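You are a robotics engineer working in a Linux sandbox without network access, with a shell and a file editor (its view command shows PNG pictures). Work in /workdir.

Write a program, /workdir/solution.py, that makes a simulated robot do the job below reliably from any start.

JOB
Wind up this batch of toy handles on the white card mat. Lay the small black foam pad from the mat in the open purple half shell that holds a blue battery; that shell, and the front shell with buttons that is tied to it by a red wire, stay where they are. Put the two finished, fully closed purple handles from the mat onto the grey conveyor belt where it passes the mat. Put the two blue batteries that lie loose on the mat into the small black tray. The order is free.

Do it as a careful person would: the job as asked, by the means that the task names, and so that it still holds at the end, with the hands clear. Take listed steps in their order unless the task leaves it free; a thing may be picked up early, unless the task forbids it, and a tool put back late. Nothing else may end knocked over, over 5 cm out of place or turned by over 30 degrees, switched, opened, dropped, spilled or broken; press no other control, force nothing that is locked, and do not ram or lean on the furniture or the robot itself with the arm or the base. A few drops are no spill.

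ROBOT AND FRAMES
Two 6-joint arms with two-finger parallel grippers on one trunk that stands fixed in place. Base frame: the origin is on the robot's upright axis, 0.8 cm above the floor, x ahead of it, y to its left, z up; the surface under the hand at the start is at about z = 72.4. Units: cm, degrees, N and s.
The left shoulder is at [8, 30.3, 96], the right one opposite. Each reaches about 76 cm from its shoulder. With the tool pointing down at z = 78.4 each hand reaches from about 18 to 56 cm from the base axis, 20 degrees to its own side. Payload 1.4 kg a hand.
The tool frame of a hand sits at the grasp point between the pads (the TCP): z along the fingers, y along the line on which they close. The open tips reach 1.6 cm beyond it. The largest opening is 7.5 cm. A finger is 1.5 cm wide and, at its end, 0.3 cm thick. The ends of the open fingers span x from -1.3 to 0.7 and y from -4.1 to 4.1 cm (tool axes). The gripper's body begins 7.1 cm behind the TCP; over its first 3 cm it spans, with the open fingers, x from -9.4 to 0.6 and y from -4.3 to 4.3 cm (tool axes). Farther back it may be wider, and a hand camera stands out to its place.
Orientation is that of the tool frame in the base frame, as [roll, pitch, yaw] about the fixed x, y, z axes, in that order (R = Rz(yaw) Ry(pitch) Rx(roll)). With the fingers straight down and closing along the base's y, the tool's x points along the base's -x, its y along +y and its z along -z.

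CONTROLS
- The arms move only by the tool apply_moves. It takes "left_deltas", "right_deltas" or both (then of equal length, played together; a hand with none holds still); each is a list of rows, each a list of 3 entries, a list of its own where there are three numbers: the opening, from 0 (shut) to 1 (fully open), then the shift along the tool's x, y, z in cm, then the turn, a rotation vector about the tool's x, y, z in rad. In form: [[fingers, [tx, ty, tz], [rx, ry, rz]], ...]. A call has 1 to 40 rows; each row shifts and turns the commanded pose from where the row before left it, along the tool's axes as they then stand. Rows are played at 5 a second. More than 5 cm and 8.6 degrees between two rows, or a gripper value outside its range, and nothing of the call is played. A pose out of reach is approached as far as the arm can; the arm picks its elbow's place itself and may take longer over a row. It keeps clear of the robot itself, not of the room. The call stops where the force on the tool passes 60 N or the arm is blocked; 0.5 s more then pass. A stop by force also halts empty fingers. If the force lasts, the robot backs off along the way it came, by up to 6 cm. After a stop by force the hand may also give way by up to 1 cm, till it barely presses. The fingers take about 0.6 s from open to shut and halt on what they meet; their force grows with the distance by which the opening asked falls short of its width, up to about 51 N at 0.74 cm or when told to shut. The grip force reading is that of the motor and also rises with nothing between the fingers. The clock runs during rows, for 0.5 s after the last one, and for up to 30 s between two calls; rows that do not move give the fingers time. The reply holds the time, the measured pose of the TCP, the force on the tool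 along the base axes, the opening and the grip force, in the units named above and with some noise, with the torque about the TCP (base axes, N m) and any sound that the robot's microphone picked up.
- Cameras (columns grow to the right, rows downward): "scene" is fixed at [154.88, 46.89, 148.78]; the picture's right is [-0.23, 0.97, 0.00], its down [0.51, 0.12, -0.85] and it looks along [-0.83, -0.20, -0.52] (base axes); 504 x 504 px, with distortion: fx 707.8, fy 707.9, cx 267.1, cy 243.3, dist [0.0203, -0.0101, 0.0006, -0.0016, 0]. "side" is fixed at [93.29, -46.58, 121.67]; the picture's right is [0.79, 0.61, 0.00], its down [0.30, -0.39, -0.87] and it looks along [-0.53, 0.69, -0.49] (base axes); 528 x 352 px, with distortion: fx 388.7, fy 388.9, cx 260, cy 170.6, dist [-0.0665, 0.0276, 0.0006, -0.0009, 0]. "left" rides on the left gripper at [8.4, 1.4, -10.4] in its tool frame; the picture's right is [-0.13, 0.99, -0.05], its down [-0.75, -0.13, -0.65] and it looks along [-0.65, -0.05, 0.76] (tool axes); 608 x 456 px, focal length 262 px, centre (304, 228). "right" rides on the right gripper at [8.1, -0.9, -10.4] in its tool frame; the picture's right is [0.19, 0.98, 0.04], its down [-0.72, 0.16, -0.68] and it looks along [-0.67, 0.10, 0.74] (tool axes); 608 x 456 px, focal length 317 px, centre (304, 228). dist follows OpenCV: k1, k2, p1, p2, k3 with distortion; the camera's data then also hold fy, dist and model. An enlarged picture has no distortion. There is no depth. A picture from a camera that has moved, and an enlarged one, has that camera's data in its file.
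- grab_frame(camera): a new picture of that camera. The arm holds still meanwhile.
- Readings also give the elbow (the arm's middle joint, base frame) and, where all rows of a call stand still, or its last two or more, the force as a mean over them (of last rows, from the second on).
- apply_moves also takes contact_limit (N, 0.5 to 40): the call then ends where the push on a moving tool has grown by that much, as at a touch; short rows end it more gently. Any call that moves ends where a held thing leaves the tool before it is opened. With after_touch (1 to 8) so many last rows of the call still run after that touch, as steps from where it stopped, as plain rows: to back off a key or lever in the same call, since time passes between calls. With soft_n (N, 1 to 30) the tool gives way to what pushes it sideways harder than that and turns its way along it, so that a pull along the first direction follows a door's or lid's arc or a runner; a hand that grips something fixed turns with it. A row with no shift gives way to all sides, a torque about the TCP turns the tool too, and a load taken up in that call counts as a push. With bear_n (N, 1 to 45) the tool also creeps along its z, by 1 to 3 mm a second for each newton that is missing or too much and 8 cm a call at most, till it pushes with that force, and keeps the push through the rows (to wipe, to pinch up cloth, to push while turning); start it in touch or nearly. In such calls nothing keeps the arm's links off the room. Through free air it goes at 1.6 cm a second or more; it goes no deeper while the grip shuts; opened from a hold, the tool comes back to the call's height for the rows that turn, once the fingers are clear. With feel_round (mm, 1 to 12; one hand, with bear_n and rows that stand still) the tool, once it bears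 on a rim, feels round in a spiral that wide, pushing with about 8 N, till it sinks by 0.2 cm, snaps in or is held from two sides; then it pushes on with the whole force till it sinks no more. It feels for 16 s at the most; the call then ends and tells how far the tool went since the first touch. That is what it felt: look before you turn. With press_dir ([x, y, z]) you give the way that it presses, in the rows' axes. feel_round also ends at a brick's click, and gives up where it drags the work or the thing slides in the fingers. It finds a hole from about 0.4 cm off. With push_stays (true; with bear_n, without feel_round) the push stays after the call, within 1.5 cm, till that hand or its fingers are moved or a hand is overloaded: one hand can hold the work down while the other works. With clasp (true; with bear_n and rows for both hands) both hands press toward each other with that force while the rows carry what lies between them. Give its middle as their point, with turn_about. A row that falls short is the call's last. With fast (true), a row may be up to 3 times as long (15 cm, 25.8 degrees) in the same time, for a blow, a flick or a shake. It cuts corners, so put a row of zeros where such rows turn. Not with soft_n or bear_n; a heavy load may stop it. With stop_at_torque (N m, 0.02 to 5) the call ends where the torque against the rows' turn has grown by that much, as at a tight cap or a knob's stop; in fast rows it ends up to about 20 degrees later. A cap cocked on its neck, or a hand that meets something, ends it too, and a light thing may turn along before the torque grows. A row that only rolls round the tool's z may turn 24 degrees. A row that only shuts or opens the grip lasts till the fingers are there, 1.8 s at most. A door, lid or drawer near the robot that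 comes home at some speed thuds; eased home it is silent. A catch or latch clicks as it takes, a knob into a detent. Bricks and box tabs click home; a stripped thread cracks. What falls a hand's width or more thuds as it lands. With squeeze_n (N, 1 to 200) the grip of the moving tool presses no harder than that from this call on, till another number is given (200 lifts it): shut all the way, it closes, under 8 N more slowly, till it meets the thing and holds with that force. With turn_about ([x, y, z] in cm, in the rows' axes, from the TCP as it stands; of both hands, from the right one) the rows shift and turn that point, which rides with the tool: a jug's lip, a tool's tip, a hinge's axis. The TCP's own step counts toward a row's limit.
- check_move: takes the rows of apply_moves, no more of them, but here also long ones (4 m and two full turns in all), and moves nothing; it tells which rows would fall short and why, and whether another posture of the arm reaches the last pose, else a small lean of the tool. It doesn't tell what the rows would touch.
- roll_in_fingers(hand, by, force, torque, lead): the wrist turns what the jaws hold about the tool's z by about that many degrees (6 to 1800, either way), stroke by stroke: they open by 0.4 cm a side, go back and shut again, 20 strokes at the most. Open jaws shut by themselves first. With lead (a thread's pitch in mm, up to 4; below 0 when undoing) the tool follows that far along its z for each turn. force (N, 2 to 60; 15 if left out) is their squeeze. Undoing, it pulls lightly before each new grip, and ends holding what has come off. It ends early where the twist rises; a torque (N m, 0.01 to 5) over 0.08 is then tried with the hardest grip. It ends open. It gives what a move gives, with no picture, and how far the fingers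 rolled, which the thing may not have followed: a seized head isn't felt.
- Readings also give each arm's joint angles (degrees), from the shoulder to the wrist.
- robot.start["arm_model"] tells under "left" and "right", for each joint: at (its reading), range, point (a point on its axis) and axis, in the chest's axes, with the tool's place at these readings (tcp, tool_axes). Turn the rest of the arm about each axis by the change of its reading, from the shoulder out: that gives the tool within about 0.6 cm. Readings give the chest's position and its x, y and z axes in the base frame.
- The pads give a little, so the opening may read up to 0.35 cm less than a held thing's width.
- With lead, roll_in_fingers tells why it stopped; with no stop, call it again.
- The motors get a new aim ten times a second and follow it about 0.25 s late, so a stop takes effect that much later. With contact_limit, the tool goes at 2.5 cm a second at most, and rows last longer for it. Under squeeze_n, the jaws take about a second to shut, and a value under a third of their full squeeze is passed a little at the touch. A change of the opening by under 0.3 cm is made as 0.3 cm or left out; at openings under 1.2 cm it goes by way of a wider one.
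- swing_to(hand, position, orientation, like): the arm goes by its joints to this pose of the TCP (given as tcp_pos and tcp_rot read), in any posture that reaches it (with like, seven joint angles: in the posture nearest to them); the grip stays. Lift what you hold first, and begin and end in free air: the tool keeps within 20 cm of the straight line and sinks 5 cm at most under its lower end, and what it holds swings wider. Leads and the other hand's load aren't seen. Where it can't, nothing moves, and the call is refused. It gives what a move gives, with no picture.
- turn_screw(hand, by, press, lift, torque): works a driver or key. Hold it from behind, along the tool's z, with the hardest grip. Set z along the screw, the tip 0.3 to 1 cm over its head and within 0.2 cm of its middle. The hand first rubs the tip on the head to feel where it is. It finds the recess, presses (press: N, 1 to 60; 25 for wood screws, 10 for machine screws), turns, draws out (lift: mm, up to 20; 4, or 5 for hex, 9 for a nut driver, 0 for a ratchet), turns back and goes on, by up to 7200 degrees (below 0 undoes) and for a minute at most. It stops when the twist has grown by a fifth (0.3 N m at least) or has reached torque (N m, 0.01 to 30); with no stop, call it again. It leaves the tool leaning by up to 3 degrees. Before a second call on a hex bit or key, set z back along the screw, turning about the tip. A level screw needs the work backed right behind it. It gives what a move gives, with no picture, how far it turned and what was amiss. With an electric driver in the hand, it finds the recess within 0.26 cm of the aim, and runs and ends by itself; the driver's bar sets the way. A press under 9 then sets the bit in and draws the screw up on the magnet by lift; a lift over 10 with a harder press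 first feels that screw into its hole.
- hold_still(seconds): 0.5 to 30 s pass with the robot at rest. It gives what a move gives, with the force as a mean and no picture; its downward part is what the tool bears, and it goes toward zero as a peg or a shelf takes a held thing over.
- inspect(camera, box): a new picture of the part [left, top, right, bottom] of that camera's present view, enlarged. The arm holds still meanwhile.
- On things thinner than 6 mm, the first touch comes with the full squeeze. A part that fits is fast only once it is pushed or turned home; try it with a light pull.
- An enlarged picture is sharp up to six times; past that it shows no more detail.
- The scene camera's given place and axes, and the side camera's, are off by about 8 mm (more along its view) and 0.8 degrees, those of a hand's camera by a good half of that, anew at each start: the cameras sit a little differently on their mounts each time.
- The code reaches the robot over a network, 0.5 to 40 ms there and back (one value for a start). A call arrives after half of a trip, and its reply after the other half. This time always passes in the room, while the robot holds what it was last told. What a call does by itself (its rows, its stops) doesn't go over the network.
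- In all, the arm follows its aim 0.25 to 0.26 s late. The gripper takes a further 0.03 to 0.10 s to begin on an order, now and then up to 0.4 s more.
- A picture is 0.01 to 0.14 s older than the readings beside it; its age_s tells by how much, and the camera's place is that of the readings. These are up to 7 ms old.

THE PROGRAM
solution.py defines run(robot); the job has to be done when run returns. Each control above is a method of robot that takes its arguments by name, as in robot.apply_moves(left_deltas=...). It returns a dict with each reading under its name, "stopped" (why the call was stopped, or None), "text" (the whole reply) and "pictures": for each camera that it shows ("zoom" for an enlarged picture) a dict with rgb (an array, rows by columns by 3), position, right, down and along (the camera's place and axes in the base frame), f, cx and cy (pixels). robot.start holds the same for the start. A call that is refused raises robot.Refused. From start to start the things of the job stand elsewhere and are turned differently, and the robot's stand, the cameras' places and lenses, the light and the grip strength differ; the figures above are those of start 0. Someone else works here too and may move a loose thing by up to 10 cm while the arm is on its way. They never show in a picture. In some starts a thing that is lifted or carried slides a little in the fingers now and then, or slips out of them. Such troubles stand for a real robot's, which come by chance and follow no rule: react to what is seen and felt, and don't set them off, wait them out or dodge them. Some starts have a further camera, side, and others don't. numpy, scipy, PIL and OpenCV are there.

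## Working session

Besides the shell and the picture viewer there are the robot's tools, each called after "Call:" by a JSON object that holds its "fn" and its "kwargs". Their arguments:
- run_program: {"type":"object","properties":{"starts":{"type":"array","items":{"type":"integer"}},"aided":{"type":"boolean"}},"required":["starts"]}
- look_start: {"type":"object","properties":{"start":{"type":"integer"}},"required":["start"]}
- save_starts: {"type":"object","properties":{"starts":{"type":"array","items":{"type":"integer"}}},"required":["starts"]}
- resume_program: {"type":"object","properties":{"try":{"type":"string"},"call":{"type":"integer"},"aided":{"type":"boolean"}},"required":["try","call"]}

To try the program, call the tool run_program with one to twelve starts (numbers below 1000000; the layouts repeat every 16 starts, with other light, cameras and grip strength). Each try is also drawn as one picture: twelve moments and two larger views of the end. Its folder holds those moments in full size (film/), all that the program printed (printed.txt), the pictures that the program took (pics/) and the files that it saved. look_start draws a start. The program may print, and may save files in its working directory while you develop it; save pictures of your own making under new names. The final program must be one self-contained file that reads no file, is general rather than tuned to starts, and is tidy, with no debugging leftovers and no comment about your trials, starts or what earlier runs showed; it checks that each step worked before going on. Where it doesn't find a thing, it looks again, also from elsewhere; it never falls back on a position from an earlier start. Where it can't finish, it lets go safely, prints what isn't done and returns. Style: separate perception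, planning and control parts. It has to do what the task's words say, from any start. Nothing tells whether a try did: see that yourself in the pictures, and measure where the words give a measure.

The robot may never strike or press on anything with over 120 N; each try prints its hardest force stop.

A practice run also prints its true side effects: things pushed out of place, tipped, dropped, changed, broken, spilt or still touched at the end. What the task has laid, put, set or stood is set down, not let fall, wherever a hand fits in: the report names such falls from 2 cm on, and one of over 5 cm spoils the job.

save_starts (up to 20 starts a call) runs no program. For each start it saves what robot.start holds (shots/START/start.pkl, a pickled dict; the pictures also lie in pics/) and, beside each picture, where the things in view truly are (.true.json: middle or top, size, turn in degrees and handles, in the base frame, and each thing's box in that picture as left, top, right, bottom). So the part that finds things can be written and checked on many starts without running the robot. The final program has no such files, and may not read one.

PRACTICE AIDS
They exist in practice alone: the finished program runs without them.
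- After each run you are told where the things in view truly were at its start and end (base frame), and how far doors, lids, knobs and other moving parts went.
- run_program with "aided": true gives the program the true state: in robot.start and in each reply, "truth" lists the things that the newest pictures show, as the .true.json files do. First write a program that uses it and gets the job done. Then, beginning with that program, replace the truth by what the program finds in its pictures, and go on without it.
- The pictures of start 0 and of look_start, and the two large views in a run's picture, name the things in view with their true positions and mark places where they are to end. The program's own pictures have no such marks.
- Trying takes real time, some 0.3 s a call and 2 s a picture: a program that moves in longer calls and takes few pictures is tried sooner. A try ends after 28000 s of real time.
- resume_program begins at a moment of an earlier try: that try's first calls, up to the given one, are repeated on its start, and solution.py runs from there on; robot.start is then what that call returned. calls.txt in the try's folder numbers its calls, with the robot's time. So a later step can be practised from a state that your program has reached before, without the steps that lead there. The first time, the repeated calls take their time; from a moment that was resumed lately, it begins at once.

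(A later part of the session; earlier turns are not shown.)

```bash
cd /workdir && cat src/d_things.py
```

```text
# ======================================================================================
# Perception: the things of the job
# ======================================================================================

def rings(sections, arc=(0, 360)):
    """Points on a round body.  A section is its place along the axis, height and radius."""
    angles = np.radians(np.arange(arc[0], arc[1] + 1, 30))
    return np.array([[along, radius * np.cos(angle), height + radius * np.sin(angle)]
                     for along, height, radius in sections for angle in angles])


def slab(length, width, height):
    return np.stack(combinations([-length / 2, length / 2], [-width / 2, width / 2], [height]), -1)


def blue_evidence(colours, scale):
    """Blue, and the glare on it: what lies between blue parts and is lighter than they are."""
    blue, radius = colours.blue, 0.55 * scale
    lighter = colours.grey * blurred(blue, radius) > blurred(colours.grey * blue, radius)
    glare = spread(spread(blue, radius), -radius) & lighter
    return np.select([blue, glare], [1.0, 0.5], colours.purple - 1.0)


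def purple_evidence(colours, _):
    body = ndimage.binary_fill_holes(spread(spread(colours.purple, 1), -1))
    return np.where(body, 1.0, colours.blue - 1.0)


def black_evidence(colours, _):
    tint = np.maximum(np.abs(colours.greenish) / 0.075, np.abs(colours.bluish) / 0.25)
    return np.clip(np.minimum(2 - 2 * tint, (125 - colours.grey) / 20), -1, 1)


def tray_evidence(colours, scale):
    return np.where(colours.blue, 0.5, black_evidence(colours, scale))


def belt_evidence(colours, scale):
    grey = ((colours.cool + colours.bluish > 0.08) & (colours.bluish > 0) & (colours.bluish < 0.25)
            & (colours.grey > 65))
    return np.where(grey, 1.0, spread(colours.purple, 0.7 * scale) - 1.0)


@dataclass(eq=False)
class Kind:
    """A kind of thing: the corners of its shape, and which colours speak for it (1)
    or against it (-1)."""
    name: str
    shape: np.ndarray
    evidence: object = None

    def placed(self, centre, yaw, scale):
        return Thing(centre, yaw, *scale * np.ptp(self.shape, axis=0), self)


@dataclass(eq=False)
class Thing(Box):
    kind: Kind = None

    def points(self):
        scale = [self.length, self.width, self.height] / np.ptp(self.kind.shape, axis=0)
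        return self.at(*(self.kind.shape * scale).T)

    def moved(self, along, across, swing):
        """Shifted, and turned so that its ends swing by that much."""
        return replace(self, centre=self.at(along, across), yaw=self.yaw + 2 * swing / self.length)


BODY = [(-8.2, 1.15, 1.15), (3.9, 1.75, 1.75), (8.2, 1.95, 1.15)]
HANDLE = Kind("handle", rings(BODY), purple_evidence)
OPEN_SHELL = Kind("open shell", rings(BODY, (180, 360)), purple_evidence)
FRONT_SHELL = Kind("front shell", rings([(x, 0, r + 0.1) for x, _, r in BODY], (0, 180)),
                   purple_evidence)
BATTERY = Kind("battery", rings([(-2.4, 0.65, 0.65), (2.4, 0.65, 0.65)]), blue_evidence)
TRAY = Kind("tray", np.vstack([slab(10.6, 4.8, 0), slab(11.9, 6.0, 1.6)]), tray_evidence)
PAD = Kind("foam pad", np.vstack([slab(3.3, 1.3, 0), slab(3.3, 1.3, 1.0)]), black_evidence)
HAMMER_HEAD = Kind("hammer's head", np.vstack([slab(10.5, 4.6, 0), slab(10.5, 4.6, 3.7)]))
HAMMER_SHAFT = Kind("hammer's shaft", np.vstack([slab(24, 4.2, 0), slab(24, 4.2, 3.4)]))
WANTED = {BATTERY: 2, HANDLE: 2, PAD: 1}
PAD_SEAT = 0.6          # height of the ribs in the open shell, as a share of its own
BATTERY_SEAT = 0.09     # from the open shell's middle towards its neck, as a share of its length


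class Silhouettes:
    """What several views say about one kind of thing near one place."""

    def __init__(self, views, white, thing, others=()):
        self.raster = Raster(Box(thing.centre, thing.yaw + np.pi / 2, thing.width, thing.length)
                             .grown(2.5 + 1.5 * thing.height), 10)
        self.layers = []
        for view in views:
            camera = view.pose[:3, 3]
            colours = Colours(*view.flat(self.raster), white)
            seen = np.uint8(colours.seen & steep(view, self.raster))
            evidence = np.float32(thing.kind.evidence(colours, self.raster.scale))
            for other in others:
                outline = self.raster.cast(camera, other.points())
                if other.kind is thing.kind:
                    fill_hull(evidence, outline, -0.3)
                elif other.distance(thing.centre) > 0 or other.length < thing.length:
                    fill_hull(seen, outline, 0)
            maps = np.stack([evidence * seen, seen, np.ones_like(seen)], -1)
            if seen.any():
                self.layers.append((camera, np.float32(np.cumsum(maps, axis=1) - maps / 2)))

    def sums(self, thing):
        """For each view: the evidence, the seen area and the whole area in the thing's outline."""
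        sums, points = np.zeros((len(self.layers), 3)), thing.points()
        for k, (camera, table) in enumerate(self.layers):
            hull = cv2.convexHull(np.float32(self.raster.cast(camera, points)))[:, 0]
            edges = np.roll(hull, -1, axis=0) - hull
            places = hull[:, None] + edges[:, None] * (np.arange(24)[:, None] + 0.5) / 24
            sums[k] = edges[:, 1] @ sample(table, np.clip(places, 0, np.array(self.raster.size) - 1)).mean(1)
        return sums / self.raster.scale ** 2

    def evidence(self, thing):
        return self.sums(thing)[:, 0].sum()

    def support(self, thing):
        """The share of the thing's seen outline that has its colour, and how many views'
        worth of it is seen."""
        evidence, seen, area = self.sums(thing).T
        return 0.5 + 0.5 * evidence.sum() / max(seen.sum(), 1.0), (seen / np.maximum(area, 1)).sum()

    def fitted(self, thing, give=0.0):
        """The thing where it fits best; its size may give by that share."""
        def changed(x):
            scale = 1 + give * np.tanh(x[3:].sum())
            return replace(thing.moved(*2.5 * np.tanh(x[:3] / 2.5)), length=scale * thing.length,
                           width=scale * thing.width, height=scale * thing.height)

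        return changed(climbed(lambda x: self.evidence(changed(x)) - 0.1 * x @ x,
                               [0.5] * (4 if give else 3), 0.02))

    def best_fit(self, guesses):
        return max((self.fitted(guess, 0.08) for guess in guesses), key=self.evidence)


class PadEdges:
    """The pad is as black as the print that it may lie on, so it is known by its sharp
    edges with plain, dark faces between them."""

    EDGES = np.array([(a, a | bit) for a in range(8) for bit in (1, 2, 4) if not a & bit])

    def __init__(self, views, pad, reach):
        self.raster, self.reach = Raster(Box(pad.centre, 0.0, 12, 12), 20), reach
        distance = pad.distance(self.raster.points())
        near = distance < 1.5
        self.layers = []
        for view in views:
            rgb, seen = view.flat(self.raster)
            if (seen & steep(view, self.raster))[distance < 2 * reach - 0.9].mean() > 0.9:
                shade = np.log(rgb.max(-1) + 10)
                black = min(np.percentile(shade[near], 60),
                            np.log(0.4 * np.percentile(view.rgb[::8, ::8], 98) + 10))
                dark = blurred(np.minimum(shade, black + 0.5), 1.0)
                flaws = (np.tanh(np.hypot(*np.gradient(blurred(dark, 1.0))) / 0.03) ** 2
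                         + 3 * np.clip((shade - black - 0.45) / 0.3, 0, 1))
                self.layers.append((view.pose[:3, 3], dark, np.float32(flaws)))

    def scores(self, pad, shifts=np.zeros((1, 3)), gap=1.5):
        """How well the views show the pad, up to 1, at each of the shifts."""
        offsets = shifts[:, None, :2] * self.raster.scale
        edges = pad.corners()[self.EDGES]
        middles = pad.local(edges.mean(1)) - pad.height / 2 * UP
        along, across = combinations(np.linspace(-0.4, 0.4, 8), [-0.27, 0, 0.27])
        faces = pad.at(along * pad.length, across * pad.width, pad.height)
        sides, ends, flawed = np.zeros((3, len(shifts)))
        for camera, dark, flaws in self.layers:
            towards = pad.local(camera) - pad.height / 2 * UP - middles
            visible = (np.round(middles, 3) * towards > 0).any(1)
            long = np.ptp(self.EDGES[visible], axis=1) == 4
            first, last = self.raster.cast(camera, edges[visible]).transpose(1, 0, 2)[:, :, None]
            places = first + (last - first) * np.linspace(0.1, 0.9, 8)[:, None]
            normals = gap * unit(last - first)[..., ::-1] * [1, -1]
            one, other = (sample(dark, offsets + (places + side * normals).reshape(-1, 2))
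                          for side in (1, -1))
            steps = np.abs(np.tanh((one - other) / 0.07).reshape(len(shifts), -1, 8).mean(-1))
            sides += steps[:, long].mean(1)
            ends += np.average(steps, axis=1, weights=np.linalg.norm(last - first, axis=(1, 2)) * ~long)
            flawed += sample(flaws, offsets + self.raster.cast(camera, faces)).mean(1)
        return (np.minimum(sides, ends) - flawed) / max(len(self.layers), 1)

    def searched(self, pad, yaws):
        steps = np.arange(-self.reach, self.reach + 0.01, 0.12)
        shifts = np.stack(combinations(steps, steps, [0.0]), -1)
        scores = np.array([self.scores(replace(pad, yaw=yaw), shifts, 2.5) for yaw in yaws])
        yaw, shift = np.unravel_index(scores.argmax(), scores.shape)
        pad = replace(pad, centre=pad.centre + shifts[shift], yaw=yaws[yaw])

        def changed(x):
            return replace(pad.moved(*x[:3]), width=pad.width + 0.35 * np.tanh(3 * x[3]),
                           height=pad.height + 0.35 * np.tanh(3 * x[4]))

        pad = changed(climbed(lambda x: self.scores(changed(x))[0], [0.1] * 5, 0.01))
        return pad, self.scores(pad)[0]


class TrayRim:
    """In shadow the bench is as black as the tray, so the tray is placed by its rim:
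    a thin, lighter line."""

    def __init__(self, views, tray):
        self.raster = Raster(tray.grown(3.5).lifted_to(tray.centre[2] + tray.height), 12)
        self.layers = []
        for view in views:
            colours = Colours(*view.flat(self.raster))
            seen = colours.seen & ~colours.blue & steep(view, self.raster)
            ridge = cv2.morphologyEx(np.log(colours.grey), cv2.MORPH_TOPHAT, disc(4))
            maps = np.stack([np.clip(ridge / 0.15, 0, 1) * seen, seen], -1)
            self.layers.append((view.pose[:3, 3], blurred(maps, 1.0)))

    def sides(self, tray, shifts=np.zeros((1, 3))):
        """How much of each side shows as a line, and how much is seen, at each of the shifts."""
        corners = tray.grown(-0.1).corners()[[1, 3, 7, 5]]
        points = np.linspace(corners, np.roll(corners, -1, axis=0), 20)[2:-2].reshape(-1, 3)
        values = sum(sample(maps, self.raster.cast(camera, points + shifts[:, None]))
                     for camera, maps in self.layers)
        return values.reshape(len(shifts), -1, 4, 2).mean(1).transpose(2, 0, 1)

    def scores(self, tray, shifts):
        line, seen = self.sides(tray, shifts)
        return (line - 0.3 * seen).mean(1) - 0.02 * dot(shifts, shifts)

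    def fitted(self, tray):
        """The tray where its rim fits best, and how well that shows on all sides, up to 1."""
        steps = np.arange(-1.2, 1.21, 0.12)
        shifts = np.stack(combinations(steps, steps, steps[::2]), -1)
        turned = [replace(tray, yaw=tray.yaw + yaw) for yaw in np.arange(-6, 6.1, 1.5) * DEG]
        scores = np.array([self.scores(guess, shifts) for guess in turned])
        yaw, shift = np.unravel_index(scores.argmax(), scores.shape)
        found = replace(turned[yaw], centre=tray.centre + shifts[shift])
        line, seen = self.sides(found)
        share = min(line.sum() / max(seen.sum(), 1.0), 2 * ((line + 0.1) / (seen + 0.15)).min())
        return found.lifted_to(tray.centre[2]), share


def parted(rod, points, evidence):
    """What passes for one rod may be parts of two that touch.  Gives the two that best cover
    the evidence at the points, or the one if that covers nearly as much."""
    guesses = [replace(rod, centre=np.r_[point[:2], rod.centre[2]], yaw=yaw)
               for point in points[evidence > 0.3][::3] for yaw in np.arange(0, np.pi, 0.2)] + [rod]
    covers = np.float32([guess.distance(points) < 0 for guess in guesses])
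    alone = covers @ np.clip(3 * evidence - 1, -1, 1)
    together = alone + alone[:, None] - 2 * covers @ covers.T
    first, second = np.unravel_index(together.argmax(), together.shape)
    both_meet_it = (covers[[first, second]] @ covers[-1]).all()
    gain = (together.max() - alone.max()) / covers[-1].sum()
    return [guesses[first], guesses[second]] if both_meet_it and gain > 0.4 else [rod]


def steep(view, raster):
    """Where a view looks down steeply enough to tell places."""
    return unit(view.pose[:3, 3] - raster.points())[..., 2] > 0.4


@dataclass
class Layout:
    """What lies where on the bench, and the places from which things have been taken."""
    mat: Box
    belt: Box
    things: list
    vacated: tuple = ()

    def all(self, kind):
        return [thing for thing in self.things if thing.kind is kind]

    def one(self, kind):
        return next(iter(self.all(kind)), None)

    def without(self, gone):
        return replace(self, things=[thing for thing in self.things if thing is not gone],
                       vacated=(*self.vacated, gone))


class Finder:
    """Finds the things of the job in a set of located views."""

    def __init__(self, bench, views):
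        self.mat, self.white, self.views = bench.mat, bench.white, views
        self.scale = bench.mat.width / MAT_WIDTH

    def layout(self):
        cells = {battery: self.shell_round(battery) for battery in self.batteries()}
        things = self.purple_things([shell for shell in cells.values() if shell])
        things += [battery for battery in cells if not cells[battery]
                   and all(other.distance(battery.centre) > 0 for other in things)][:WANTED[BATTERY]]
        things += self.trays(things) + self.hammer_parts()
        things += self.laid_pads(things) or self.loose_pads(things)
        return Layout(self.mat, self.belt(), things)

    def tracked(self, thing, others):
        """The thing as the views show it near its known place, or None if it isn't there."""
        if thing.kind is PAD and thing.centre[2] > self.mat.centre[2] + 0.1:
            return next(iter(self.laid_pads(others)), None)
        if thing.kind is PAD:
            found, score = PadEdges(self.views, thing, 0.48).searched(thing, [thing.yaw])
            DBG('track pad', round(score, 2), thing.local(found.centre))
            return thing.put(found.pose) if score > 0.3 else None
        shown = Silhouettes(self.views, self.white, thing, others)
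        if thing.kind is TRAY:
            found, share = TrayRim(self.views, thing).fitted(thing)
            DBG('track tray', round(share, 2), round(shown.support(found)[0], 2), thing.local(found.centre))
            return found if share > 0.52 and shown.support(found)[0] > 0.7 else None
        found = shown.fitted(thing)
        share, seen = shown.support(found)
        DBG('track', thing.kind.name, round(share, 2), round(seen, 2), thing.local(found.centre), round((found.yaw-thing.yaw)/DEG))
        moved = np.linalg.norm(found.corners() - thing.corners(), axis=1).max()
        return found if share > 0.35 and seen > 0.1 and moved < 2.0 else None

    def gone(self, thing, others):
        """Whether the views show the place of a thing, and too little of the thing there."""
        share, seen = Silhouettes(self.views, self.white, thing, others).support(thing)
        return seen > 0.4 and share < 0.4

    def fused(self, raster, evidence):
        """The mean evidence of the views on a raster."""
        total, count = 0.0, 0.3
        for view in self.views:
            colours = Colours(*view.flat(raster), self.white)
            seen = colours.seen & steep(view, raster)
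            total, count = total + evidence(colours, raster.scale) * seen, count + seen
        return total / count

    def candidates(self, kind, raster, evidence, allowed, least, count, layers=((0.0, 1.0),)):
        """Places where the evidence has the outline of a kind, the best first."""
        points, evidence, allowed = raster.points(), evidence.copy(), allowed.copy()
        model = kind.placed(self.mat.centre, 0.0, self.scale)
        size = (0.95 * model.length, 0.85 * model.width)
        for _ in range(count):
            box, score = best_box(raster, evidence, [size], np.arange(0, np.pi, min(1.4 / size[0], 0.2)),
                                  layers, allowed)
            DBG('cand', kind.name, round(score / size[0] / size[1], 2)) if kind in (TRAY, HAMMER_HEAD) else None
            if score < least * size[0] * size[1]:
                return
            yield replace(model, centre=box.lifted_to(self.mat.centre[2]).centre, yaw=box.yaw)
            distance = box.distance(points)
            evidence[distance < 0.3], allowed[distance < 0.3] = evidence.min(), False

    def shell_round(self, battery):
        """The open shell that holds a battery, or None if the battery lies loose."""
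        centred = OPEN_SHELL.placed(battery.centre, battery.yaw, self.scale)
        shown = Silhouettes(self.views, self.white, centred)
        shell = max((replace(centred, yaw=battery.yaw + half + skew).moved(-BATTERY_SEAT * centred.length, 0, 0)
                     for half, skew in product([0, np.pi], np.arange(-8, 9) * DEG)), key=shown.evidence)
        DBG('shell?', round(shown.support(shell)[0], 2), round(wrapped(shell.yaw - battery.yaw, np.pi) / DEG), round(shown.evidence(shell) - shown.evidence(shell.moved(2 * BATTERY_SEAT * shell.length, 0, np.pi * shell.length / 2))))
        return shell if shown.support(shell)[0] > 0.52 else None

    def purple_things(self, open_shells):
        """The open shell on the mat, the front shell beside it, and the handles."""
        zone = Box(self.mat.at(-4, -6, 1.3 * self.scale), self.mat.yaw,
                   self.mat.length + 10, self.mat.width + 28)
        raster = Raster(zone.grown(9), 3)
        points, evidence = raster.points(), self.fused(raster, purple_evidence)
        for shell in open_shells:
            evidence[shell.distance(points) < 0] = -1
        bars = list(self.candidates(HANDLE, raster, evidence, zone.distance(points) < 0, 0.02, 6))
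        for shell in sorted(open_shells, key=lambda shell: self.mat.distance(shell.centre))[:1]:
            front = min(bars, key=lambda bar: np.linalg.norm(bar.centre - shell.centre), default=None)
            if front is not None and np.linalg.norm(front.centre - shell.centre) < 8:
                bars[bars.index(front)] = FRONT_SHELL.placed(front.centre, front.yaw, self.scale)
            bars.append(OPEN_SHELL.placed(shell.centre, shell.yaw, self.scale))
        for k, bar in enumerate(bars):
            shown = Silhouettes(self.views, self.white, bar, bars[:k] + bars[k + 1:])
            halves = [0] if bar.kind is OPEN_SHELL else [0, np.pi]
            bars[k] = shown.best_fit(replace(bar, yaw=bar.yaw + half) for half in halves)
        return bars

    def confirmed(self, guess, others):
        """A guess as it fits the views, and how sure it is; 0 if they don't bear it out."""
        shown = Silhouettes(self.views, self.white, guess, others)
        thing = shown.fitted(guess, 0.08)
        share, seen = shown.support(thing)
        return thing, share if share > 0.65 and seen > 0.5 else 0.0

    def batteries(self):
        """The blue rods, the surest first."""
        raster = Raster(self.mat.grown(22).lifted_to(self.mat.centre[2] + 0.8), 4)
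        points, evidence = raster.points(), self.fused(raster, blue_evidence)
        allowed = self.mat.local(points)[..., 0] < self.mat.length / 2
        found = {}
        for rod in self.candidates(BATTERY, raster, evidence, allowed, 0.1, 6):
            near = rod.distance(points) < rod.length
            parts = [rod] if self.shell_round(rod) else parted(rod, points[near], evidence[near])
            guesses = [part for part in parts if all(other.distance(part.centre) > 0 for other in found)]
            while guesses:
                battery, share = self.confirmed(guesses.pop(), [*found, *guesses])
                if share:
                    found[battery] = share
        return sorted(found, key=found.get, reverse=True)

    def trays(self, others):
        """The black box with a rim that stands out from its surroundings on this side of the belt."""
        bench = Box(self.mat.at(-0.5 * self.mat.length, 2.0, 1.0), self.mat.yaw, 44, self.mat.width)
        raster = Raster(bench.grown(10), 5)
        for guess in self.candidates(TRAY, raster, self.fused(raster, tray_evidence),
                                     bench.distance(raster.points()) < 0, 0.6, 3,
                                     ((0.0, 1.0), (1.0, 1.0), (2.3, -1.0))):
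            box, black = self.confirmed(guess, others)
            tray = TRAY.placed(box.centre, box.yaw, self.scale)
            tray, rim = TrayRim(self.views, tray).fitted(tray)
            DBG('tray rim', round(rim, 2))
            if black and rim > 0.45:
                return [tray]
        return []

    def hammer_parts(self):
        """The hammer is in the way: a head with yellow tape, and a black shaft on the mat."""
        raster = Raster(self.mat.grown(12).lifted_to(self.mat.centre[2] + 2.2 * self.scale), 3)
        distance = self.mat.distance(raster.points())
        yellow = blurred(self.fused(raster, lambda colours, _: colours.yellow), 2 * raster.scale)
        black = np.where(distance < 0, self.fused(raster, black_evidence), -1)
        yaws, reaches = np.arange(0, 360, 2) * DEG, self.scale * np.arange(9, 24)[:, None]
        for head in self.candidates(HAMMER_HEAD, raster, yellow, distance < 8, 0.03, 5):
            shafts = raster.sample(black, head.centre + heading(yaws)[:, None] * reaches).mean(1)
            yaw = yaws[shafts.argmax()]
            DBG('hammer', round(shafts.max(), 2))
            if shafts.max() > 0.45:
                return [replace(head, yaw=yaw + np.pi / 2),
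                        HAMMER_SHAFT.placed(head.centre, yaw, self.scale).moved(13 * self.scale, 0, 0)]
        return []

    def laid_pads(self, others):
        """The pad in the open shell: a black stretch between its purple rims."""
        pads = []
        for shell in (thing for thing in others if thing.kind is OPEN_SHELL):
            pad = PAD.placed(shell.at(up=PAD_SEAT * shell.height), shell.yaw, self.scale)
            raster = Raster(Box(shell.at(up=0.72 * shell.height), shell.yaw,
                                0.85 * shell.length, 0.7 * pad.width), 10)
            black = ndimage.uniform_filter1d(self.fused(raster, black_evidence).mean(0),
                                             int(8 * pad.length), mode="constant", cval=-1)
            DBG('laid pad', round(black.max(), 2), (black.argmax() - len(black) / 2) / 10)
            if black.max() > 0.2:
                pads.append(pad.moved((black.argmax() - len(black) / 2) / raster.scale, 0, 0))
        return pads

    def loose_pads(self, others):
        raster = Raster(self.mat.grown(-0.5).lifted_to(self.mat.centre[2] + 0.3), 6)

        def darkness(colours, _):
            """Small spots that are black on white, or blacker than the black print."""
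            if colours.seen.sum() < 100:
                return 0.0
            shade = np.float32(np.log(colours.grey))
            white = np.percentile(shade[colours.seen], 97)
            black = np.median(np.append(shade[colours.seen & (shade < white - 0.7)], white - 1.3))
            on_white, on_black = (cv2.morphologyEx(np.minimum(shade, np.float32(most)),
                                                   cv2.MORPH_BLACKHAT, disc(9)) for most in (white, black))
            return np.clip(np.maximum((on_white - 0.9) / 0.3, on_black / 0.35), 0, 1)

        allowed = np.ones(raster.size[::-1], bool)
        evidence = self.fused(raster, darkness)
        for other in others:
            evidence[other.distance(raster.points()) < 0.3 * other.height] = 0
        streaks = [next(box_sums(raster, evidence, yaw, [(11, 0.5)])) / 5.5
                   for yaw in np.arange(0, 180, 6) * DEG]
        evidence = np.maximum(evidence - 1.3 * np.max(streaks, axis=0), 0)
        fits = [PadEdges(self.views, pad, 1.2).searched(pad, np.arange(0, 180, 6) * DEG)
                for pad in self.candidates(PAD, raster, evidence, allowed, 0.01, 8)]
        return [pad for pad, score in sorted(fits, key=lambda fit: fit[1])[-1:] if score > 0.52]

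    def belt(self):
        """The stretch of the belt along the mat, from its near edge on."""
        raster = Raster(self.mat.grown(16), 3)
        evidence = self.fused(raster, belt_evidence)
        along, across = combinations(np.linspace(-0.75, 0.5, 60) * self.mat.length,
                                     np.linspace(-2.75, 2.75, 12))
        edges = [Box(self.mat.at(0, -self.mat.width / 2 - gap), self.mat.yaw + skew, 0, 0)
                 for gap, skew in zip(*combinations(np.arange(-2, 10, 0.25), np.arange(-12, 13) * DEG))]
        steps = [np.mean(raster.sample(evidence, edge.at(along, across)) * -np.sign(across))
                 for edge in edges]
        edge, width = edges[np.argmax(steps)], 0.7 * self.mat.width
        return Box(edge.at(0, -width / 2, -0.2), edge.yaw, self.mat.length, width) if max(steps) > 0.15 else None
```

Call:
{"fn": "run_program", "kwargs": {"starts": [6016,6017,6018,6019,6020,6021,6022,6023]}}

```text
start 6016: the program ran to its end; ended at 375 s after 219 calls; force stops 0; side effects: none; picture: runs/028_start6016/film.png
truly, at the start (base frame, cm): foam pad middle [41.5, 39.0, 73.1]; toy handle number one middle [39.2, 27.1, 73.2], turned -76.0 degrees; finished handle number twelve middle [52.2, 17.5, 74.1], turned 180.0 degrees; conveyor belt top [69.0, 28.5, 72.3], turned -85.0 degrees; finished handle number fourteen middle [27.3, 16.2, 74.1], turned 7.0 degrees; spare battery middle [37.1, 12.7, 73.2], turned 40.0 degrees; small parts tray top [29.8, -3.1, 72.6], turned 178.0 degrees; spare battery middle [42.7, 12.1, 73.2], turned 38.0 degrees; crumpled wad of tape middle [26.9, 5.0, 72.6], turned -10.0 degrees; small parts tray middle [29.8, -3.1, 73.2], turned 178.0 degrees; crumpled wad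 of tape middle [30.4, 5.1, 72.6], turned -123.0 degrees; finished handle number fourteen minus button middle [27.5, 14.4, 75.6], slid to -0.0 (shut 0.0, open 0.1); finished handle number fourteen plus button middle [27.3, 15.6, 75.8], slid to -0.0 (shut 0.0, open 0.1); finished handle number fourteen mode button middle [27.2, 16.8, 75.9], slid to -0.0 (shut 0.0, open 0.1); finished handle number fourteen power button middle [27.0, 18.3, 76.0], slid to -0.0 (shut 0.0, open 0.1); wire tool rest middle [45.8, -6.4, 74.7], turned -84.0 degrees
truly, at the end (base frame, cm): foam pad middle [34.5, 25.7, 74.1]; toy handle number one middle [39.2, 27.1, 73.2], turned -76.0 degrees; finished handle number twelve middle [66.7, 38.3, 73.9], turned -138.0 degrees; conveyor belt top [69.0, 28.5, 72.3], turned -85.0 degrees; finished handle number fourteen middle [62.7, 25.2, 73.9], turned 1.0 degrees; spare battery middle [29.1, -5.1, 73.2], turned 11.0 degrees; small parts tray top [29.8, -3.1, 72.6], turned 178.0 degrees; spare battery middle [29.8, -0.9, 73.2], turned 23.0 degrees; crumpled wad of tape middle [23.8, 54.1, 77.3], turned -13.0 degrees; speed dial middle [47.8, -44.2, 79.2], turned to 0.0 degrees (shut -90.0, open 90.0); stop button middle [47.3, -39.1, 78.7], slid to -0.0 (shut 0.0, open 0.4); direction switch middle [48.2, -48.9, 79.2], turned to -30.0 degrees (shut -30.0, open 30.0); flat strip of tape middle [24.2, 51.5, 72.6], turned -100.0 degrees; start button middle [46.9, -35.3, 78.7], slid to -0.0 (shut 0.0, open 0.4); main switch middle [48.7, -53.6, 79.2], turned to 45.0 degrees (shut -45.0, open 45.0); flat strip of tape middle [23.1, 30.9, 72.6], turned -53.0 degrees
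truly, parts that move: finished handle number fourteen minus button slides from 0 (shut) to 1 (open) mm: -0 at the start, -0 to -0 on the way, -0 at the end; finished handle number fourteen plus button slides from 0 (shut) to 1 (open) mm: -0 at the start, -0 to -0 on the way, -0 at the end; finished handle number fourteen mode button slides from 0 (shut) to 1 (open) mm: -0 at the start, -0 to -0 on the way, -0 at the end; finished handle number fourteen power button slides from 0 (shut) to 1 (open) mm: -0 at the start, -0 to -0 on the way, -0 at the end; speed dial turns from -90 (shut) to 90 (open) degrees: 0 at the start, 0 to 0 on the way, 0 at the end; stop button slides from 0 (shut) to 4 (open) mm: -0 at the start, -0 to -0 on the way, -0 at the end; direction switch turns from -30 (shut) to 30 (open) degrees: -30 at the start, -30 to -30 on the way, -30 at the end; start button slides from 0 (shut) to 4 (open) mm: -0 at the start, -0 to -0 on the way, -0 at the end
Looking again: the left arm didn't get on (stopped in row 3 (left hand): the held thing left the tool; the commanded pose is now the measured one).

start 6017: the program ran to its end; ended at 342 s after 190 calls; force stops 0; side effects: none; picture: runs/028_start6017/film.png
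truly, at the start (base frame, cm): foam pad middle [41.7, 25.3, 75.3]; toy handle number one middle [37.1, 14.0, 75.5], turned -87.0 degrees; finished handle number twelve middle [24.4, 4.9, 76.4], turned -176.0 degrees; conveyor belt top [66.9, 9.6, 74.5], turned -96.0 degrees; finished handle number fourteen middle [48.8, 4.0, 76.4], turned 161.0 degrees; spare battery middle [36.4, 2.1, 75.4], turned -132.0 degrees; small parts tray top [34.6, -12.8, 74.8], turned -99.0 degrees; spare battery middle [29.4, 5.2, 75.4], turned -5.0 degrees; battery middle [38.2, 14.0, 75.8], turned -87.0 degrees; toy handle number one plus button middle [35.9, 9.9, 76.8], slid to -0.0 (shut 0.0, open 0.1); toy handle number one mode button middle [37.1, 9.8, 76.9], slid to -0.0 (shut 0.0, open 0.1); toy handle number one minus button middle [34.6, 9.9, 76.8], slid to -0.0 (shut 0.0, open 0.1); card mat top [36.7, 16.9, 74.8], turned -94.0 degrees; battery lead middle [34.4, 12.0, 75.7]; toy handle number one power button middle [38.6, 9.8, 76.9], slid to -0.0 (shut 0.0, open 0.1); front shell middle [36.4, 9.8, 75.9], turned -91.0 degrees
truly, at the end (base frame, cm): foam pad middle [32.4, 13.6, 76.4]; toy handle number one middle [37.0, 14.0, 75.5], turned -87.0 degrees; finished handle number twelve middle [59.9, 18.7, 76.2], turned 174.0 degrees; conveyor belt top [66.9, 9.6, 74.5], turned -96.0 degrees; finished handle number fourteen middle [69.7, 26.5, 76.2], turned 18.0 degrees; spare battery middle [32.4, -12.5, 75.5], turned 105.0 degrees; small parts tray top [34.6, -12.7, 74.8], turned -99.0 degrees; spare battery middle [36.4, -13.2, 75.5], turned 104.0 degrees; crumpled wad of tape middle [27.0, 43.7, 79.6], turned -24.0 degrees; start button middle [32.9, -49.3,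 81.0], slid to -0.0 (shut 0.0, open 0.4); stop button middle [32.5, -53.1, 81.0], slid to -0.0 (shut 0.0, open 0.4); speed dial middle [32.0, -58.3, 81.5], turned to 0.0 degrees (shut -90.0, open 90.0); reset button middle [37.0, -56.9, 81.0], slid to -0.0 (shut 0.0, open 0.4); flat strip of tape middle [26.9, 41.1, 74.8], turned -111.0 degrees; direction switch middle [31.5, -63.0, 81.5], turned to -30.0 degrees (shut -30.0, open 30.0); spare back shell middle [28.0, -38.3, 75.5], turned 84.0 degrees
truly, parts that move: toy handle number one plus button slides from 0 (shut) to 1 (open) mm: -0 at the start, -0 to -0 on the way, -0 at the end; toy handle number one mode button slides from 0 (shut) to 1 (open) mm: -0 at the start, -0 to -0 on the way, -0 at the end; toy handle number one minus button slides from 0 (shut) to 1 (open) mm: -0 at the start, -0 to -0 on the way, -0 at the end; toy handle number one power button slides from 0 (shut) to 1 (open) mm: -0 at the start, -0 to -0 on the way, -0 at the end; finished handle number twelve power button slides from 0 (shut) to 1 (open) mm: -0 at the start, -0 to -0 on the way, -0 at the end; finished handle number twelve mode button slides from 0 (shut) to 1 (open) mm: -0 at the start, -0 to -0 on the way, -0 at the end; finished handle number twelve plus button slides from 0 (shut) to 1 (open) mm: -0 at the start, -0 to -0 on the way, -0 at the end; finished handle number twelve minus button slides from 0 (shut) to 1 (open) mm: -0 at the start, -0 to -0 on the way, -0 at the end
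Looking again: the handle isn't where it was expected.

start 6018: the program ran to its end; ended at 294 s after 174 calls; force stops 0; side effects: none; picture: runs/028_start6018/film.png
truly, at the start (base frame, cm): foam pad middle [48.8, 14.4, 81.6]; toy handle number one middle [44.3, 1.9, 81.8], turned -85.0 degrees; finished handle number twelve middle [57.0, -3.6, 82.8], turned -22.0 degrees; conveyor belt top [76.8, -1.7, 80.7], turned -94.0 degrees; finished handle number fourteen middle [29.4, -7.6, 82.8], turned -8.0 degrees; spare battery middle [37.6, -12.3, 81.7], turned 37.0 degrees; small parts tray top [44.8, -26.7, 81.0], turned -91.0 degrees; spare battery middle [49.8, -16.4, 81.7], turned -148.0 degrees; finished handle number fourteen minus button middle [29.1, -9.6, 84.4], slid to -0.0 (shut 0.0, open 0.1); finished handle number fourteen plus button middle [29.3, -8.3, 84.5], slid to -0.0 (shut 0.0, open 0.1); finished handle number fourteen mode button middle [29.5, -6.9, 84.7], slid to -0.0 (shut 0.0, open 0.1); finished handle number fourteen power button middle [29.8, -5.4, 84.8], slid to -0.0 (shut 0.0, open 0.1); flat strip of tape middle [27.6, 8.8, 81.0], turned -62.0 degrees; crumpled wad of tape middle [27.2, -19.8, 81.1], turned -19.0 degrees; crumpled wad of tape middle [31.0, -20.4, 81.1], turned -132.0 degrees; battery lead middle [41.4, -0.3, 82.0]
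truly, at the end (base frame, cm): foam pad middle [39.3, 1.5, 82.9]; toy handle number one middle [44.3, 1.9, 81.8], turned -85.0 degrees; finished handle number twelve middle [66.7, 6.9, 82.5], turned -3.0 degrees; conveyor belt top [76.8, -1.7, 80.7], turned -94.0 degrees; finished handle number fourteen middle [68.3, -14.0, 82.5], turned 177.0 degrees; spare battery middle [47.0, -27.2, 81.8], turned 65.0 degrees; small parts tray top [44.8, -26.7, 81.0], turned -91.0 degrees; spare battery middle [42.4, -27.2, 81.8], turned -104.0 degrees; crumpled wad of tape middle [32.3, 33.8, 86.3], turned -22.0 degrees; spare back shell middle [36.6, -46.5, 81.8], turned 85.0 degrees; shell tray middle [37.6, -48.5, 83.1], turned -95.0 degrees; spare back shell middle [39.6, -42.7, 81.8], turned -95.0 degrees; cracked back shell middle [38.6, -50.9, 81.8], turned -95.0 degrees; spare back shell middle [35.6, -54.7, 81.8], turned 85.0 degrees; flat strip of tape middle [32.3, 30.9, 81.0], turned -109.0 degrees; wire tool rest middle [45.2, -35.8, 83.4], turned -92.0 degrees
truly, parts that move: finished handle number fourteen minus button slides from 0 (shut) to 1 (open) mm: -0 at the start, -0 to -0 on the way, -0 at the end; finished handle number fourteen plus button slides from 0 (shut) to 1 (open) mm: -0 at the start, -0 to -0 on the way, -0 at the end; finished handle number fourteen mode button slides from 0 (shut) to 1 (open) mm: -0 at the start, -0 to -0 on the way, -0 at the end; finished handle number fourteen power button slides from 0 (shut) to 1 (open) mm: -0 at the start, -0 to -0 on the way, -0 at the end; toy handle number one minus button slides from 0 (shut) to 1 (open) mm: -0 at the start, -0 to -0 on the way, -0 at the end; toy handle number one plus button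 slides from 0 (shut) to 1 (open) mm: -0 at the start, -0 to -0 on the way, -0 at the end; toy handle number one mode button slides from 0 (shut) to 1 (open) mm: -0 at the start, -0 to -0 on the way, -0 at the end; toy handle number one power button slides from 0 (shut) to 1 (open) mm: -0 at the start, -0 to -0 on the way, -0 at the end

start 6019: the program ran to its end; ended at 309 s after 182 calls; force stops 0; side effects: none; picture: runs/028_start6019/film.png
truly, at the start (base frame, cm): foam pad middle [42.4, 31.4, 72.3]; toy handle number one middle [39.0, 20.0, 72.5], turned -82.0 degrees; finished handle number twelve middle [25.5, 14.8, 73.4], turned 11.0 degrees; conveyor belt top [68.2, 18.4, 71.6], turned -90.0 degrees; finished handle number fourteen middle [51.4, 8.7, 73.4], turned -4.0 degrees; spare battery middle [34.3, 8.5, 72.5], turned -24.0 degrees; small parts tray top [40.9, -6.3, 71.9], turned -89.0 degrees; spare battery middle [33.8, 2.8, 72.5], turned -51.0 degrees; crumpled wad of tape middle [28.1, -0.6, 72.0], turned -128.0 degrees; small parts tray middle [40.9, -6.3, 72.5], turned -89.0 degrees; crumpled wad of tape middle [24.8, -0.3, 71.9], turned -15.0 degrees; wire tool rest middle [41.7, -13.7, 74.3], turned -88.0 degrees; finished handle number twelve power button middle [25.2, 16.8, 75.2], slid to -0.0 (shut 0.0, open 0.1); finished handle number twelve mode button middle [25.4, 15.4, 75.1], slid to -0.0 (shut 0.0, open 0.1); finished handle number twelve plus button middle [25.7, 14.2, 75.0], slid to -0.0 (shut 0.0, open 0.1); flat strip of tape middle [23.6, 25.3, 71.9], turned -58.0 degrees
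truly, at the end (base frame, cm): foam pad middle [34.4, 19.3, 73.5]; toy handle number one middle [39.0, 20.0, 72.5], turned -81.0 degrees; finished handle number twelve middle [65.8, 32.3, 73.2], turned 141.0 degrees; conveyor belt top [68.2, 18.4, 71.6], turned -90.0 degrees; finished handle number fourteen middle [61.0, 14.1, 73.2], turned 0.0 degrees; spare battery middle [38.6, -6.3, 72.5], turned 115.0 degrees; small parts tray top [40.9, -6.3, 71.9], turned -89.0 degrees; spare battery middle [42.7, -6.1, 72.5], turned -65.0 degrees; crumpled wad of tape middle [26.6, 48.0, 76.6], turned -18.0 degrees; stop button middle [40.3, -45.4, 77.9], slid to -0.0 (shut 0.0, open 0.4); start button middle [40.3, -41.7, 77.9], slid to -0.0 (shut 0.0, open 0.4); speed dial middle [40.2, -50.5, 78.4], turned to 0.0 degrees (shut -90.0, open 90.0); direction switch middle [40.2, -55.1, 78.4], turned to -30.0 degrees (shut -30.0, open 30.0); reset button middle [44.9, -48.7, 77.9], slid to -0.0 (shut 0.0, open 0.4); main switch middle [40.1, -59.7, 78.4], turned to 45.0 degrees (shut -45.0, open 45.0); flat strip of tape middle [26.7, 45.3, 71.9], turned -105.0 degrees
truly, parts that move: finished handle number twelve power button slides from 0 (shut) to 1 (open) mm: -0 at the start, -0 to -0 on the way, -0 at the end; finished handle number twelve mode button slides from 0 (shut) to 1 (open) mm: -0 at the start, -0 to -0 on the way, -0 at the end; finished handle number twelve plus button slides from 0 (shut) to 1 (open) mm: -0 at the start, -0 to -0 on the way, -0 at the end; finished handle number twelve minus button slides from 0 (shut) to 1 (open) mm: -0 at the start, -0 to -0 on the way, -0 at the end; finished handle number fourteen minus button slides from 0 (shut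) to 1 (open) mm: -0 at the start, -0 to -0 on the way, -0 at the end; stop button slides from 0 (shut) to 4 (open) mm: -0 at the start, -0 to -0 on the way, -0 at the end; start button slides from 0 (shut) to 4 (open) mm: -0 at the start, -0 to -0 on the way, -0 at the end; speed dial turns from -90 (shut) to 90 (open) degrees: 0 at the start, 0 to 0 on the way, 0 at the end

start 6020: the program ran to its end; ended at 277 s after 177 calls; force stops 0; side effects: none; picture: runs/028_start6020/film.png
truly, at the start (base frame, cm): foam pad middle [26.6, 72.5, 85.2]; toy handle number one middle [32.6, 60.1, 85.4], turned -39.0 degrees; finished handle number twelve middle [51.9, 56.9, 86.5], turned 47.0 degrees; conveyor belt top [59.0, 81.7, 84.4], turned -48.0 degrees; finished handle number fourteen middle [29.8, 42.6, 86.5], turned 43.0 degrees; spare battery middle [38.2, 45.0, 85.4], turned 145.0 degrees; small parts tray top [53.6, 38.9, 84.7], turned 128.0 degrees; spare battery middle [48.3, 48.9, 85.4], turned 23.0 degrees; crumpled wad of tape middle [36.4, 31.6, 84.7], turned 27.0 degrees; crumpled wad of tape middle [39.6, 34.0, 84.8], turned -86.0 degrees; finished handle number fourteen minus button middle [31.3, 41.1, 88.2], slid to -0.0 (shut 0.0, open 0.1); finished handle number fourteen plus button middle [30.4, 42.1, 88.3], slid to -0.0 (shut 0.0, open 0.1); finished handle number fourteen mode button middle [29.4, 43.1, 88.4], slid to -0.0 (shut 0.0, open 0.1); small parts tray middle [53.6, 38.9, 85.4], turned 128.0 degrees; finished handle number fourteen power button middle [28.3, 44.3, 88.6], slid to -0.0 (shut 0.0, open 0.1); wire tool rest middle [61.4, 33.4, 87.2], turned -46.0 degrees
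truly, at the end (base frame, cm): foam pad middle [29.1, 55.7, 86.6]; toy handle number one middle [32.7, 60.1, 85.4], turned -39.0 degrees; finished handle number twelve middle [43.4, 85.5, 86.2], turned 44.0 degrees; conveyor belt top [59.0, 81.7, 84.4], turned -48.0 degrees; finished handle number fourteen middle [59.3, 68.2, 86.2], turned 43.0 degrees; spare battery middle [55.6, 40.3, 85.4], turned 152.0 degrees; small parts tray top [53.6, 38.9, 84.7], turned 128.0 degrees; spare battery middle [51.8, 37.3, 85.4], turned -30.0 degrees; toy handle number one minus button middle [34.2, 54.9, 86.9], slid to -0.0 (shut 0.0, open 0.1); toy handle number one plus button middle [35.1, 55.9, 86.9], slid to -0.0 (shut 0.0, open 0.1); toy handle number one mode button middle [36.1, 57.0, 87.0], slid to -0.0 (shut 0.0, open 0.1); front shell middle [35.6, 56.4, 85.9], turned -43.0 degrees; toy handle number one power button middle [37.2, 58.2, 87.1], slid to -0.0 (shut 0.0, open 0.1); flat strip of tape middle [15.4, 52.6, 84.7], turned -16.0 degrees; crumpled wad of tape middle [36.5, 31.6, 84.7], turned 27.0 degrees; crumpled wad of tape middle [39.6, 33.9, 84.8], turned -86.0 degrees
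truly, parts that move: finished handle number fourteen minus button slides from 0 (shut) to 1 (open) mm: -0 at the start, -0 to -0 on the way, -0 at the end; finished handle number fourteen plus button slides from 0 (shut) to 1 (open) mm: -0 at the start, -0 to -0 on the way, -0 at the end; finished handle number fourteen mode button slides from 0 (shut) to 1 (open) mm: -0 at the start, -0 to -0 on the way, -0 at the end; finished handle number fourteen power button slides from 0 (shut) to 1 (open) mm: -0 at the start, -0 to -0 on the way, -0 at the end; toy handle number one minus button slides from 0 (shut) to 1 (open) mm: -0 at the start, -0 to -0 on the way, -0 at the end; toy handle number one plus button slides from 0 (shut) to 1 (open) mm: -0 at the start, -0 to -0 on the way, -0 at the end; toy handle number one mode button slides from 0 (shut) to 1 (open) mm: -0 at the start, -0 to -0 on the way, -0 at the end; toy handle number one power button slides from 0 (shut) to 1 (open) mm: -0 at the start, -0 to -0 on the way, -0 at the end

start 6021: the program ran to its end; ended at 299 s after 174 calls; force stops 0; side effects: none; picture: runs/028_start6021/film.png
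truly, at the start (base frame, cm): foam pad middle [44.9, 25.0, 74.6]; toy handle number one middle [40.2, 13.9, 74.7], turned -88.0 degrees; finished handle number twelve middle [26.9, 6.4, 75.6], turned 2.0 degrees; conveyor belt top [69.6, 9.1, 73.8], turned -97.0 degrees; finished handle number fourteen middle [51.8, 0.2, 75.6], turned 5.0 degrees; spare battery middle [32.6, -4.6, 74.7], turned 157.0 degrees; small parts tray top [28.1, -12.5, 74.1], turned 81.0 degrees; spare battery middle [35.5, 4.9, 74.7], turned -5.0 degrees; battery lead middle [37.5, 12.0, 75.0]; card mat top [39.8, 16.8, 74.0], turned -95.0 degrees; toy handle number one minus button middle [37.6, 9.9, 76.0], slid to -0.0 (shut 0.0, open 0.1); battery middle [41.3, 13.9, 75.1], turned -88.0 degrees; flat strip of tape middle [25.3, 20.9, 74.1], turned -65.0 degrees; toy handle number one plus button middle [38.9, 9.8, 76.1], slid to -0.0 (shut 0.0, open 0.1); finished handle number twelve power button middle [26.9, 8.4, 77.5], slid to -0.0 (shut 0.0, open 0.1); toy handle number one mode button middle [40.1, 9.8, 76.1], slid to -0.0 (shut 0.0, open 0.1)
truly, at the end (base frame, cm): foam pad middle [35.4, 13.8, 75.8]; toy handle number one middle [40.2, 13.9, 74.7], turned -88.0 degrees; finished handle number twelve middle [59.2, 9.4, 75.4], turned -12.0 degrees; conveyor belt top [69.6, 9.1, 73.8], turned -97.0 degrees; finished handle number fourteen middle [65.8, 23.6, 75.4], turned 4.0 degrees; spare battery middle [26.1, -12.4, 74.7], turned 106.0 degrees; small parts tray top [28.2, -12.7, 74.1], turned 81.0 degrees; spare battery middle [30.0, -13.9, 74.7], turned -75.0 degrees; crumpled wad of tape middle [30.7, 43.4, 78.8], turned -25.0 degrees; start button middle [34.9,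 -48.6, 80.2], slid to -0.0 (shut 0.0, open 0.4); stop button middle [34.5, -52.3, 80.2], slid to -0.0 (shut 0.0, open 0.4); speed dial middle [33.9, -57.4, 80.7], turned to 0.0 degrees (shut -90.0, open 90.0); reset button middle [38.9, -56.1, 80.2], slid to -0.0 (shut 0.0, open 0.4); direction switch middle [33.4, -62.0, 80.7], turned to -30.0 degrees (shut -30.0, open 30.0); flat strip of tape middle [30.6, 40.8, 74.1], turned -112.0 degrees; spare back shell middle [30.3, -37.2, 74.8], turned 74.0 degrees
truly, parts that move: toy handle number one minus button slides from 0 (shut) to 1 (open) mm: -0 at the start, -0 to -0 on the way, -0 at the end; toy handle number one plus button slides from 0 (shut) to 1 (open) mm: -0 at the start, -0 to -0 on the way, -0 at the end; finished handle number twelve power button slides from 0 (shut) to 1 (open) mm: -0 at the start, -0 to -0 on the way, -0 at the end; toy handle number one mode button slides from 0 (shut) to 1 (open) mm: -0 at the start, -0 to -0 on the way, -0 at the end; finished handle number twelve minus button slides from 0 (shut) to 1 (open) mm: -0 at the start, -0 to -0 on the way, -0 at the end; finished handle number twelve plus button slides from 0 (shut) to 1 (open) mm: -0 at the start, -0 to -0 on the way, -0 at the end; finished handle number twelve mode button slides from 0 (shut) to 1 (open) mm: -0 at the start, -0 to -0 on the way, -0 at the end; speed dial turns from -90 (shut) to 90 (open) degrees: 0 at the start, 0 to 0 on the way, 0 at the end

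start 6022: the program ran to its end; ended at 302 s after 184 calls; force stops 0; side effects: none; picture: runs/028_start6022/film.png
truly, at the start (base frame, cm): foam pad middle [47.9, 21.6, 81.7]; toy handle number one middle [45.1, 8.7, 81.9], turned -77.0 degrees; finished handle number twelve middle [59.5, -5.3, 82.9], turned 5.0 degrees; conveyor belt top [77.8, 9.5, 80.9], turned -86.0 degrees; finished handle number fourteen middle [32.5, -3.9, 82.9], turned 5.0 degrees; spare battery middle [44.5, -9.2, 81.8], turned 121.0 degrees; small parts tray top [49.4, -21.0, 81.2], turned 95.0 degrees; spare battery middle [54.0, -6.0, 81.8], turned 170.0 degrees; finished handle number fourteen minus button middle [32.7, -6.0, 84.6], slid to -0.0 (shut 0.0, open 0.1); flat strip of tape middle [27.6, 13.2, 81.2], turned -54.0 degrees; finished handle number fourteen plus button middle [32.6, -4.6, 84.7], slid to -0.0 (shut 0.0, open 0.1); finished handle number fourteen mode button middle [32.5, -3.3, 84.8], slid to -0.0 (shut 0.0, open 0.1); finished handle number fourteen power button middle [32.3, -1.7, 84.9], slid to -0.0 (shut 0.0, open 0.1); crumpled wad of tape middle [31.2, -15.2, 81.2], turned -11.0 degrees; crumpled wad of tape middle [34.9, -15.3, 81.3], turned -124.0 degrees; battery lead middle [42.6, 6.1, 82.1]
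truly, at the end (base frame, cm): foam pad middle [41.0, 7.8, 82.9]; toy handle number one middle [45.1, 8.7, 81.9], turned -77.0 degrees; finished handle number twelve middle [69.0, 0.8, 82.6], turned 5.0 degrees; conveyor belt top [77.8, 9.5, 80.9], turned -86.0 degrees; finished handle number fourteen middle [71.0, 21.9, 82.6], turned -10.0 degrees; spare battery middle [47.0, -20.6, 81.9], turned 107.0 degrees; small parts tray top [49.4, -21.0, 81.2], turned 95.0 degrees; spare battery middle [51.5, -20.8, 81.9], turned 119.0 degrees; crumpled wad of tape middle [28.9, 38.7, 86.4], turned -14.0 degrees; flat strip of tape middle [29.3, 35.8, 81.2], turned -101.0 degrees; foam tray middle [42.1, 52.0, 83.6], turned -83.0 degrees; spare back shell middle [44.4, -40.7, 81.9], turned 91.0 degrees; shell tray middle [45.7, -42.6, 83.3], turned -89.0 degrees; spare back shell middle [44.4, -49.0, 81.9], turned 91.0 degrees; cracked back shell middle [46.9, -44.9, 81.9], turned -89.0 degrees; round parts dish middle [40.8, 64.5, 86.9], turned -86.0 degrees
truly, parts that move: finished handle number fourteen minus button slides from 0 (shut) to 1 (open) mm: -0 at the start, -0 to -0 on the way, -0 at the end; finished handle number fourteen plus button slides from 0 (shut) to 1 (open) mm: -0 at the start, -0 to -0 on the way, -0 at the end; finished handle number fourteen mode button slides from 0 (shut) to 1 (open) mm: -0 at the start, -0 to -0 on the way, -0 at the end; finished handle number fourteen power button slides from 0 (shut) to 1 (open) mm: -0 at the start, -0 to -0 on the way, -0 at the end; toy handle number one minus button slides from 0 (shut) to 1 (open) mm: -0 at the start, -0 to -0 on the way, -0 at the end; toy handle number one plus button slides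 from 0 (shut) to 1 (open) mm: -0 at the start, -0 to -0 on the way, -0 at the end; toy handle number one mode button slides from 0 (shut) to 1 (open) mm: -0 at the start, -0 to -0 on the way, -0 at the end; toy handle number one power button slides from 0 (shut) to 1 (open) mm: -0 at the start, -0 to -0 on the way, -0 at the end

start 6023: the program ran to its end; ended at 404 s after 234 calls; force stops 0; side effects: none; picture: runs/028_start6023/film.png
truly, at the start (base frame, cm): foam pad middle [34.7, 61.6, 85.0]; toy handle number one middle [40.2, 49.0, 85.2], turned -41.0 degrees; finished handle number twelve middle [60.1, 48.0, 86.2], turned 30.0 degrees; conveyor belt top [67.3, 69.6, 84.1], turned -50.0 degrees; finished handle number fourteen middle [35.2, 31.9, 86.2], turned 44.0 degrees; spare battery middle [46.6, 29.5, 85.1], turned -109.0 degrees; small parts tray top [54.4, 15.2, 84.4], turned 41.0 degrees; spare battery middle [60.0, 38.8, 85.1], turned -39.0 degrees; crumpled wad of tape middle [46.2, 22.6, 84.5], turned -88.0 degrees; crumpled wad of tape middle [42.9, 20.4, 84.5], turned 25.0 degrees; small parts tray middle [54.4, 15.2, 85.2], turned 41.0 degrees; front shell middle [43.0, 45.2, 85.6], turned -45.0 degrees; toy handle number one power button middle [44.7, 46.9, 86.8], slid to -0.0 (shut 0.0, open 0.1); wire tool rest middle [67.4, 22.3, 87.1], turned -56.0 degrees; finished handle number twelve minus button middle [61.2, 46.2, 87.9], slid to -0.0 (shut 0.0, open 0.1); battery middle [41.0, 49.9, 85.6], turned -41.0 degrees
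truly, at the end (base frame, cm): foam pad middle [36.5, 44.6, 86.4]; toy handle number one middle [40.2, 49.0, 85.2], turned -41.0 degrees; finished handle number twelve middle [51.3, 74.7, 85.9], turned 40.0 degrees; conveyor belt top [67.3, 69.6, 84.1], turned -50.0 degrees; finished handle number fourteen middle [65.8, 57.6, 86.0], turned -140.0 degrees; spare battery middle [52.8, 16.9, 85.2], turned -115.0 degrees; small parts tray top [54.4, 15.2, 84.4], turned 41.0 degrees; spare battery middle [55.6, 12.9, 85.2], turned -127.0 degrees; flat strip of tape middle [22.6, 42.2, 84.4], turned -18.0 degrees; card mat top [37.5, 51.0, 84.4], turned -48.0 degrees; battery middle [41.0, 49.9, 85.6], turned -41.0 degrees; front shell middle [43.0, 45.2, 85.6], turned -45.0 degrees; toy handle number one power button middle [44.7, 46.9, 86.8], slid to -0.0 (shut 0.0, open 0.1); crumpled wad of tape middle [8.2, 64.4, 89.9], turned 22.0 degrees; flat strip of tape middle [10.3, 62.2, 84.4], turned -65.0 degrees; crumpled wad of tape middle [46.2, 22.6, 84.5], turned -88.0 degrees
truly, parts that move: toy handle number one power button slides from 0 (shut) to 1 (open) mm: -0 at the start, -0 to -0 on the way, -0 at the end; finished handle number twelve minus button slides from 0 (shut) to 1 (open) mm: -0 at the start, -0 to -0 on the way, -0 at the end; finished handle number fourteen power button slides from 0 (shut) to 1 (open) mm: -0 at the start, -0 to -0 on the way, -0 at the end; toy handle number one minus button slides from 0 (shut) to 1 (open) mm: -0 at the start, -0 to -0 on the way, -0 at the end; toy handle number one plus button slides from 0 (shut) to 1 (open) mm: -0 at the start, -0 to -0 on the way, -0 at the end; finished handle number fourteen minus button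 slides from 0 (shut) to 1 (open) mm: -0 at the start, -0 to -0 on the way, -0 at the end; finished handle number fourteen plus button slides from 0 (shut) to 1 (open) mm: -0 at the start, -0 to -0 on the way, -0 at the end; finished handle number fourteen mode button slides from 0 (shut) to 1 (open) mm: -0 at the start, -0 to -0 on the way, -0 at the end
Looking again: the tray isn't where it was expected.
```

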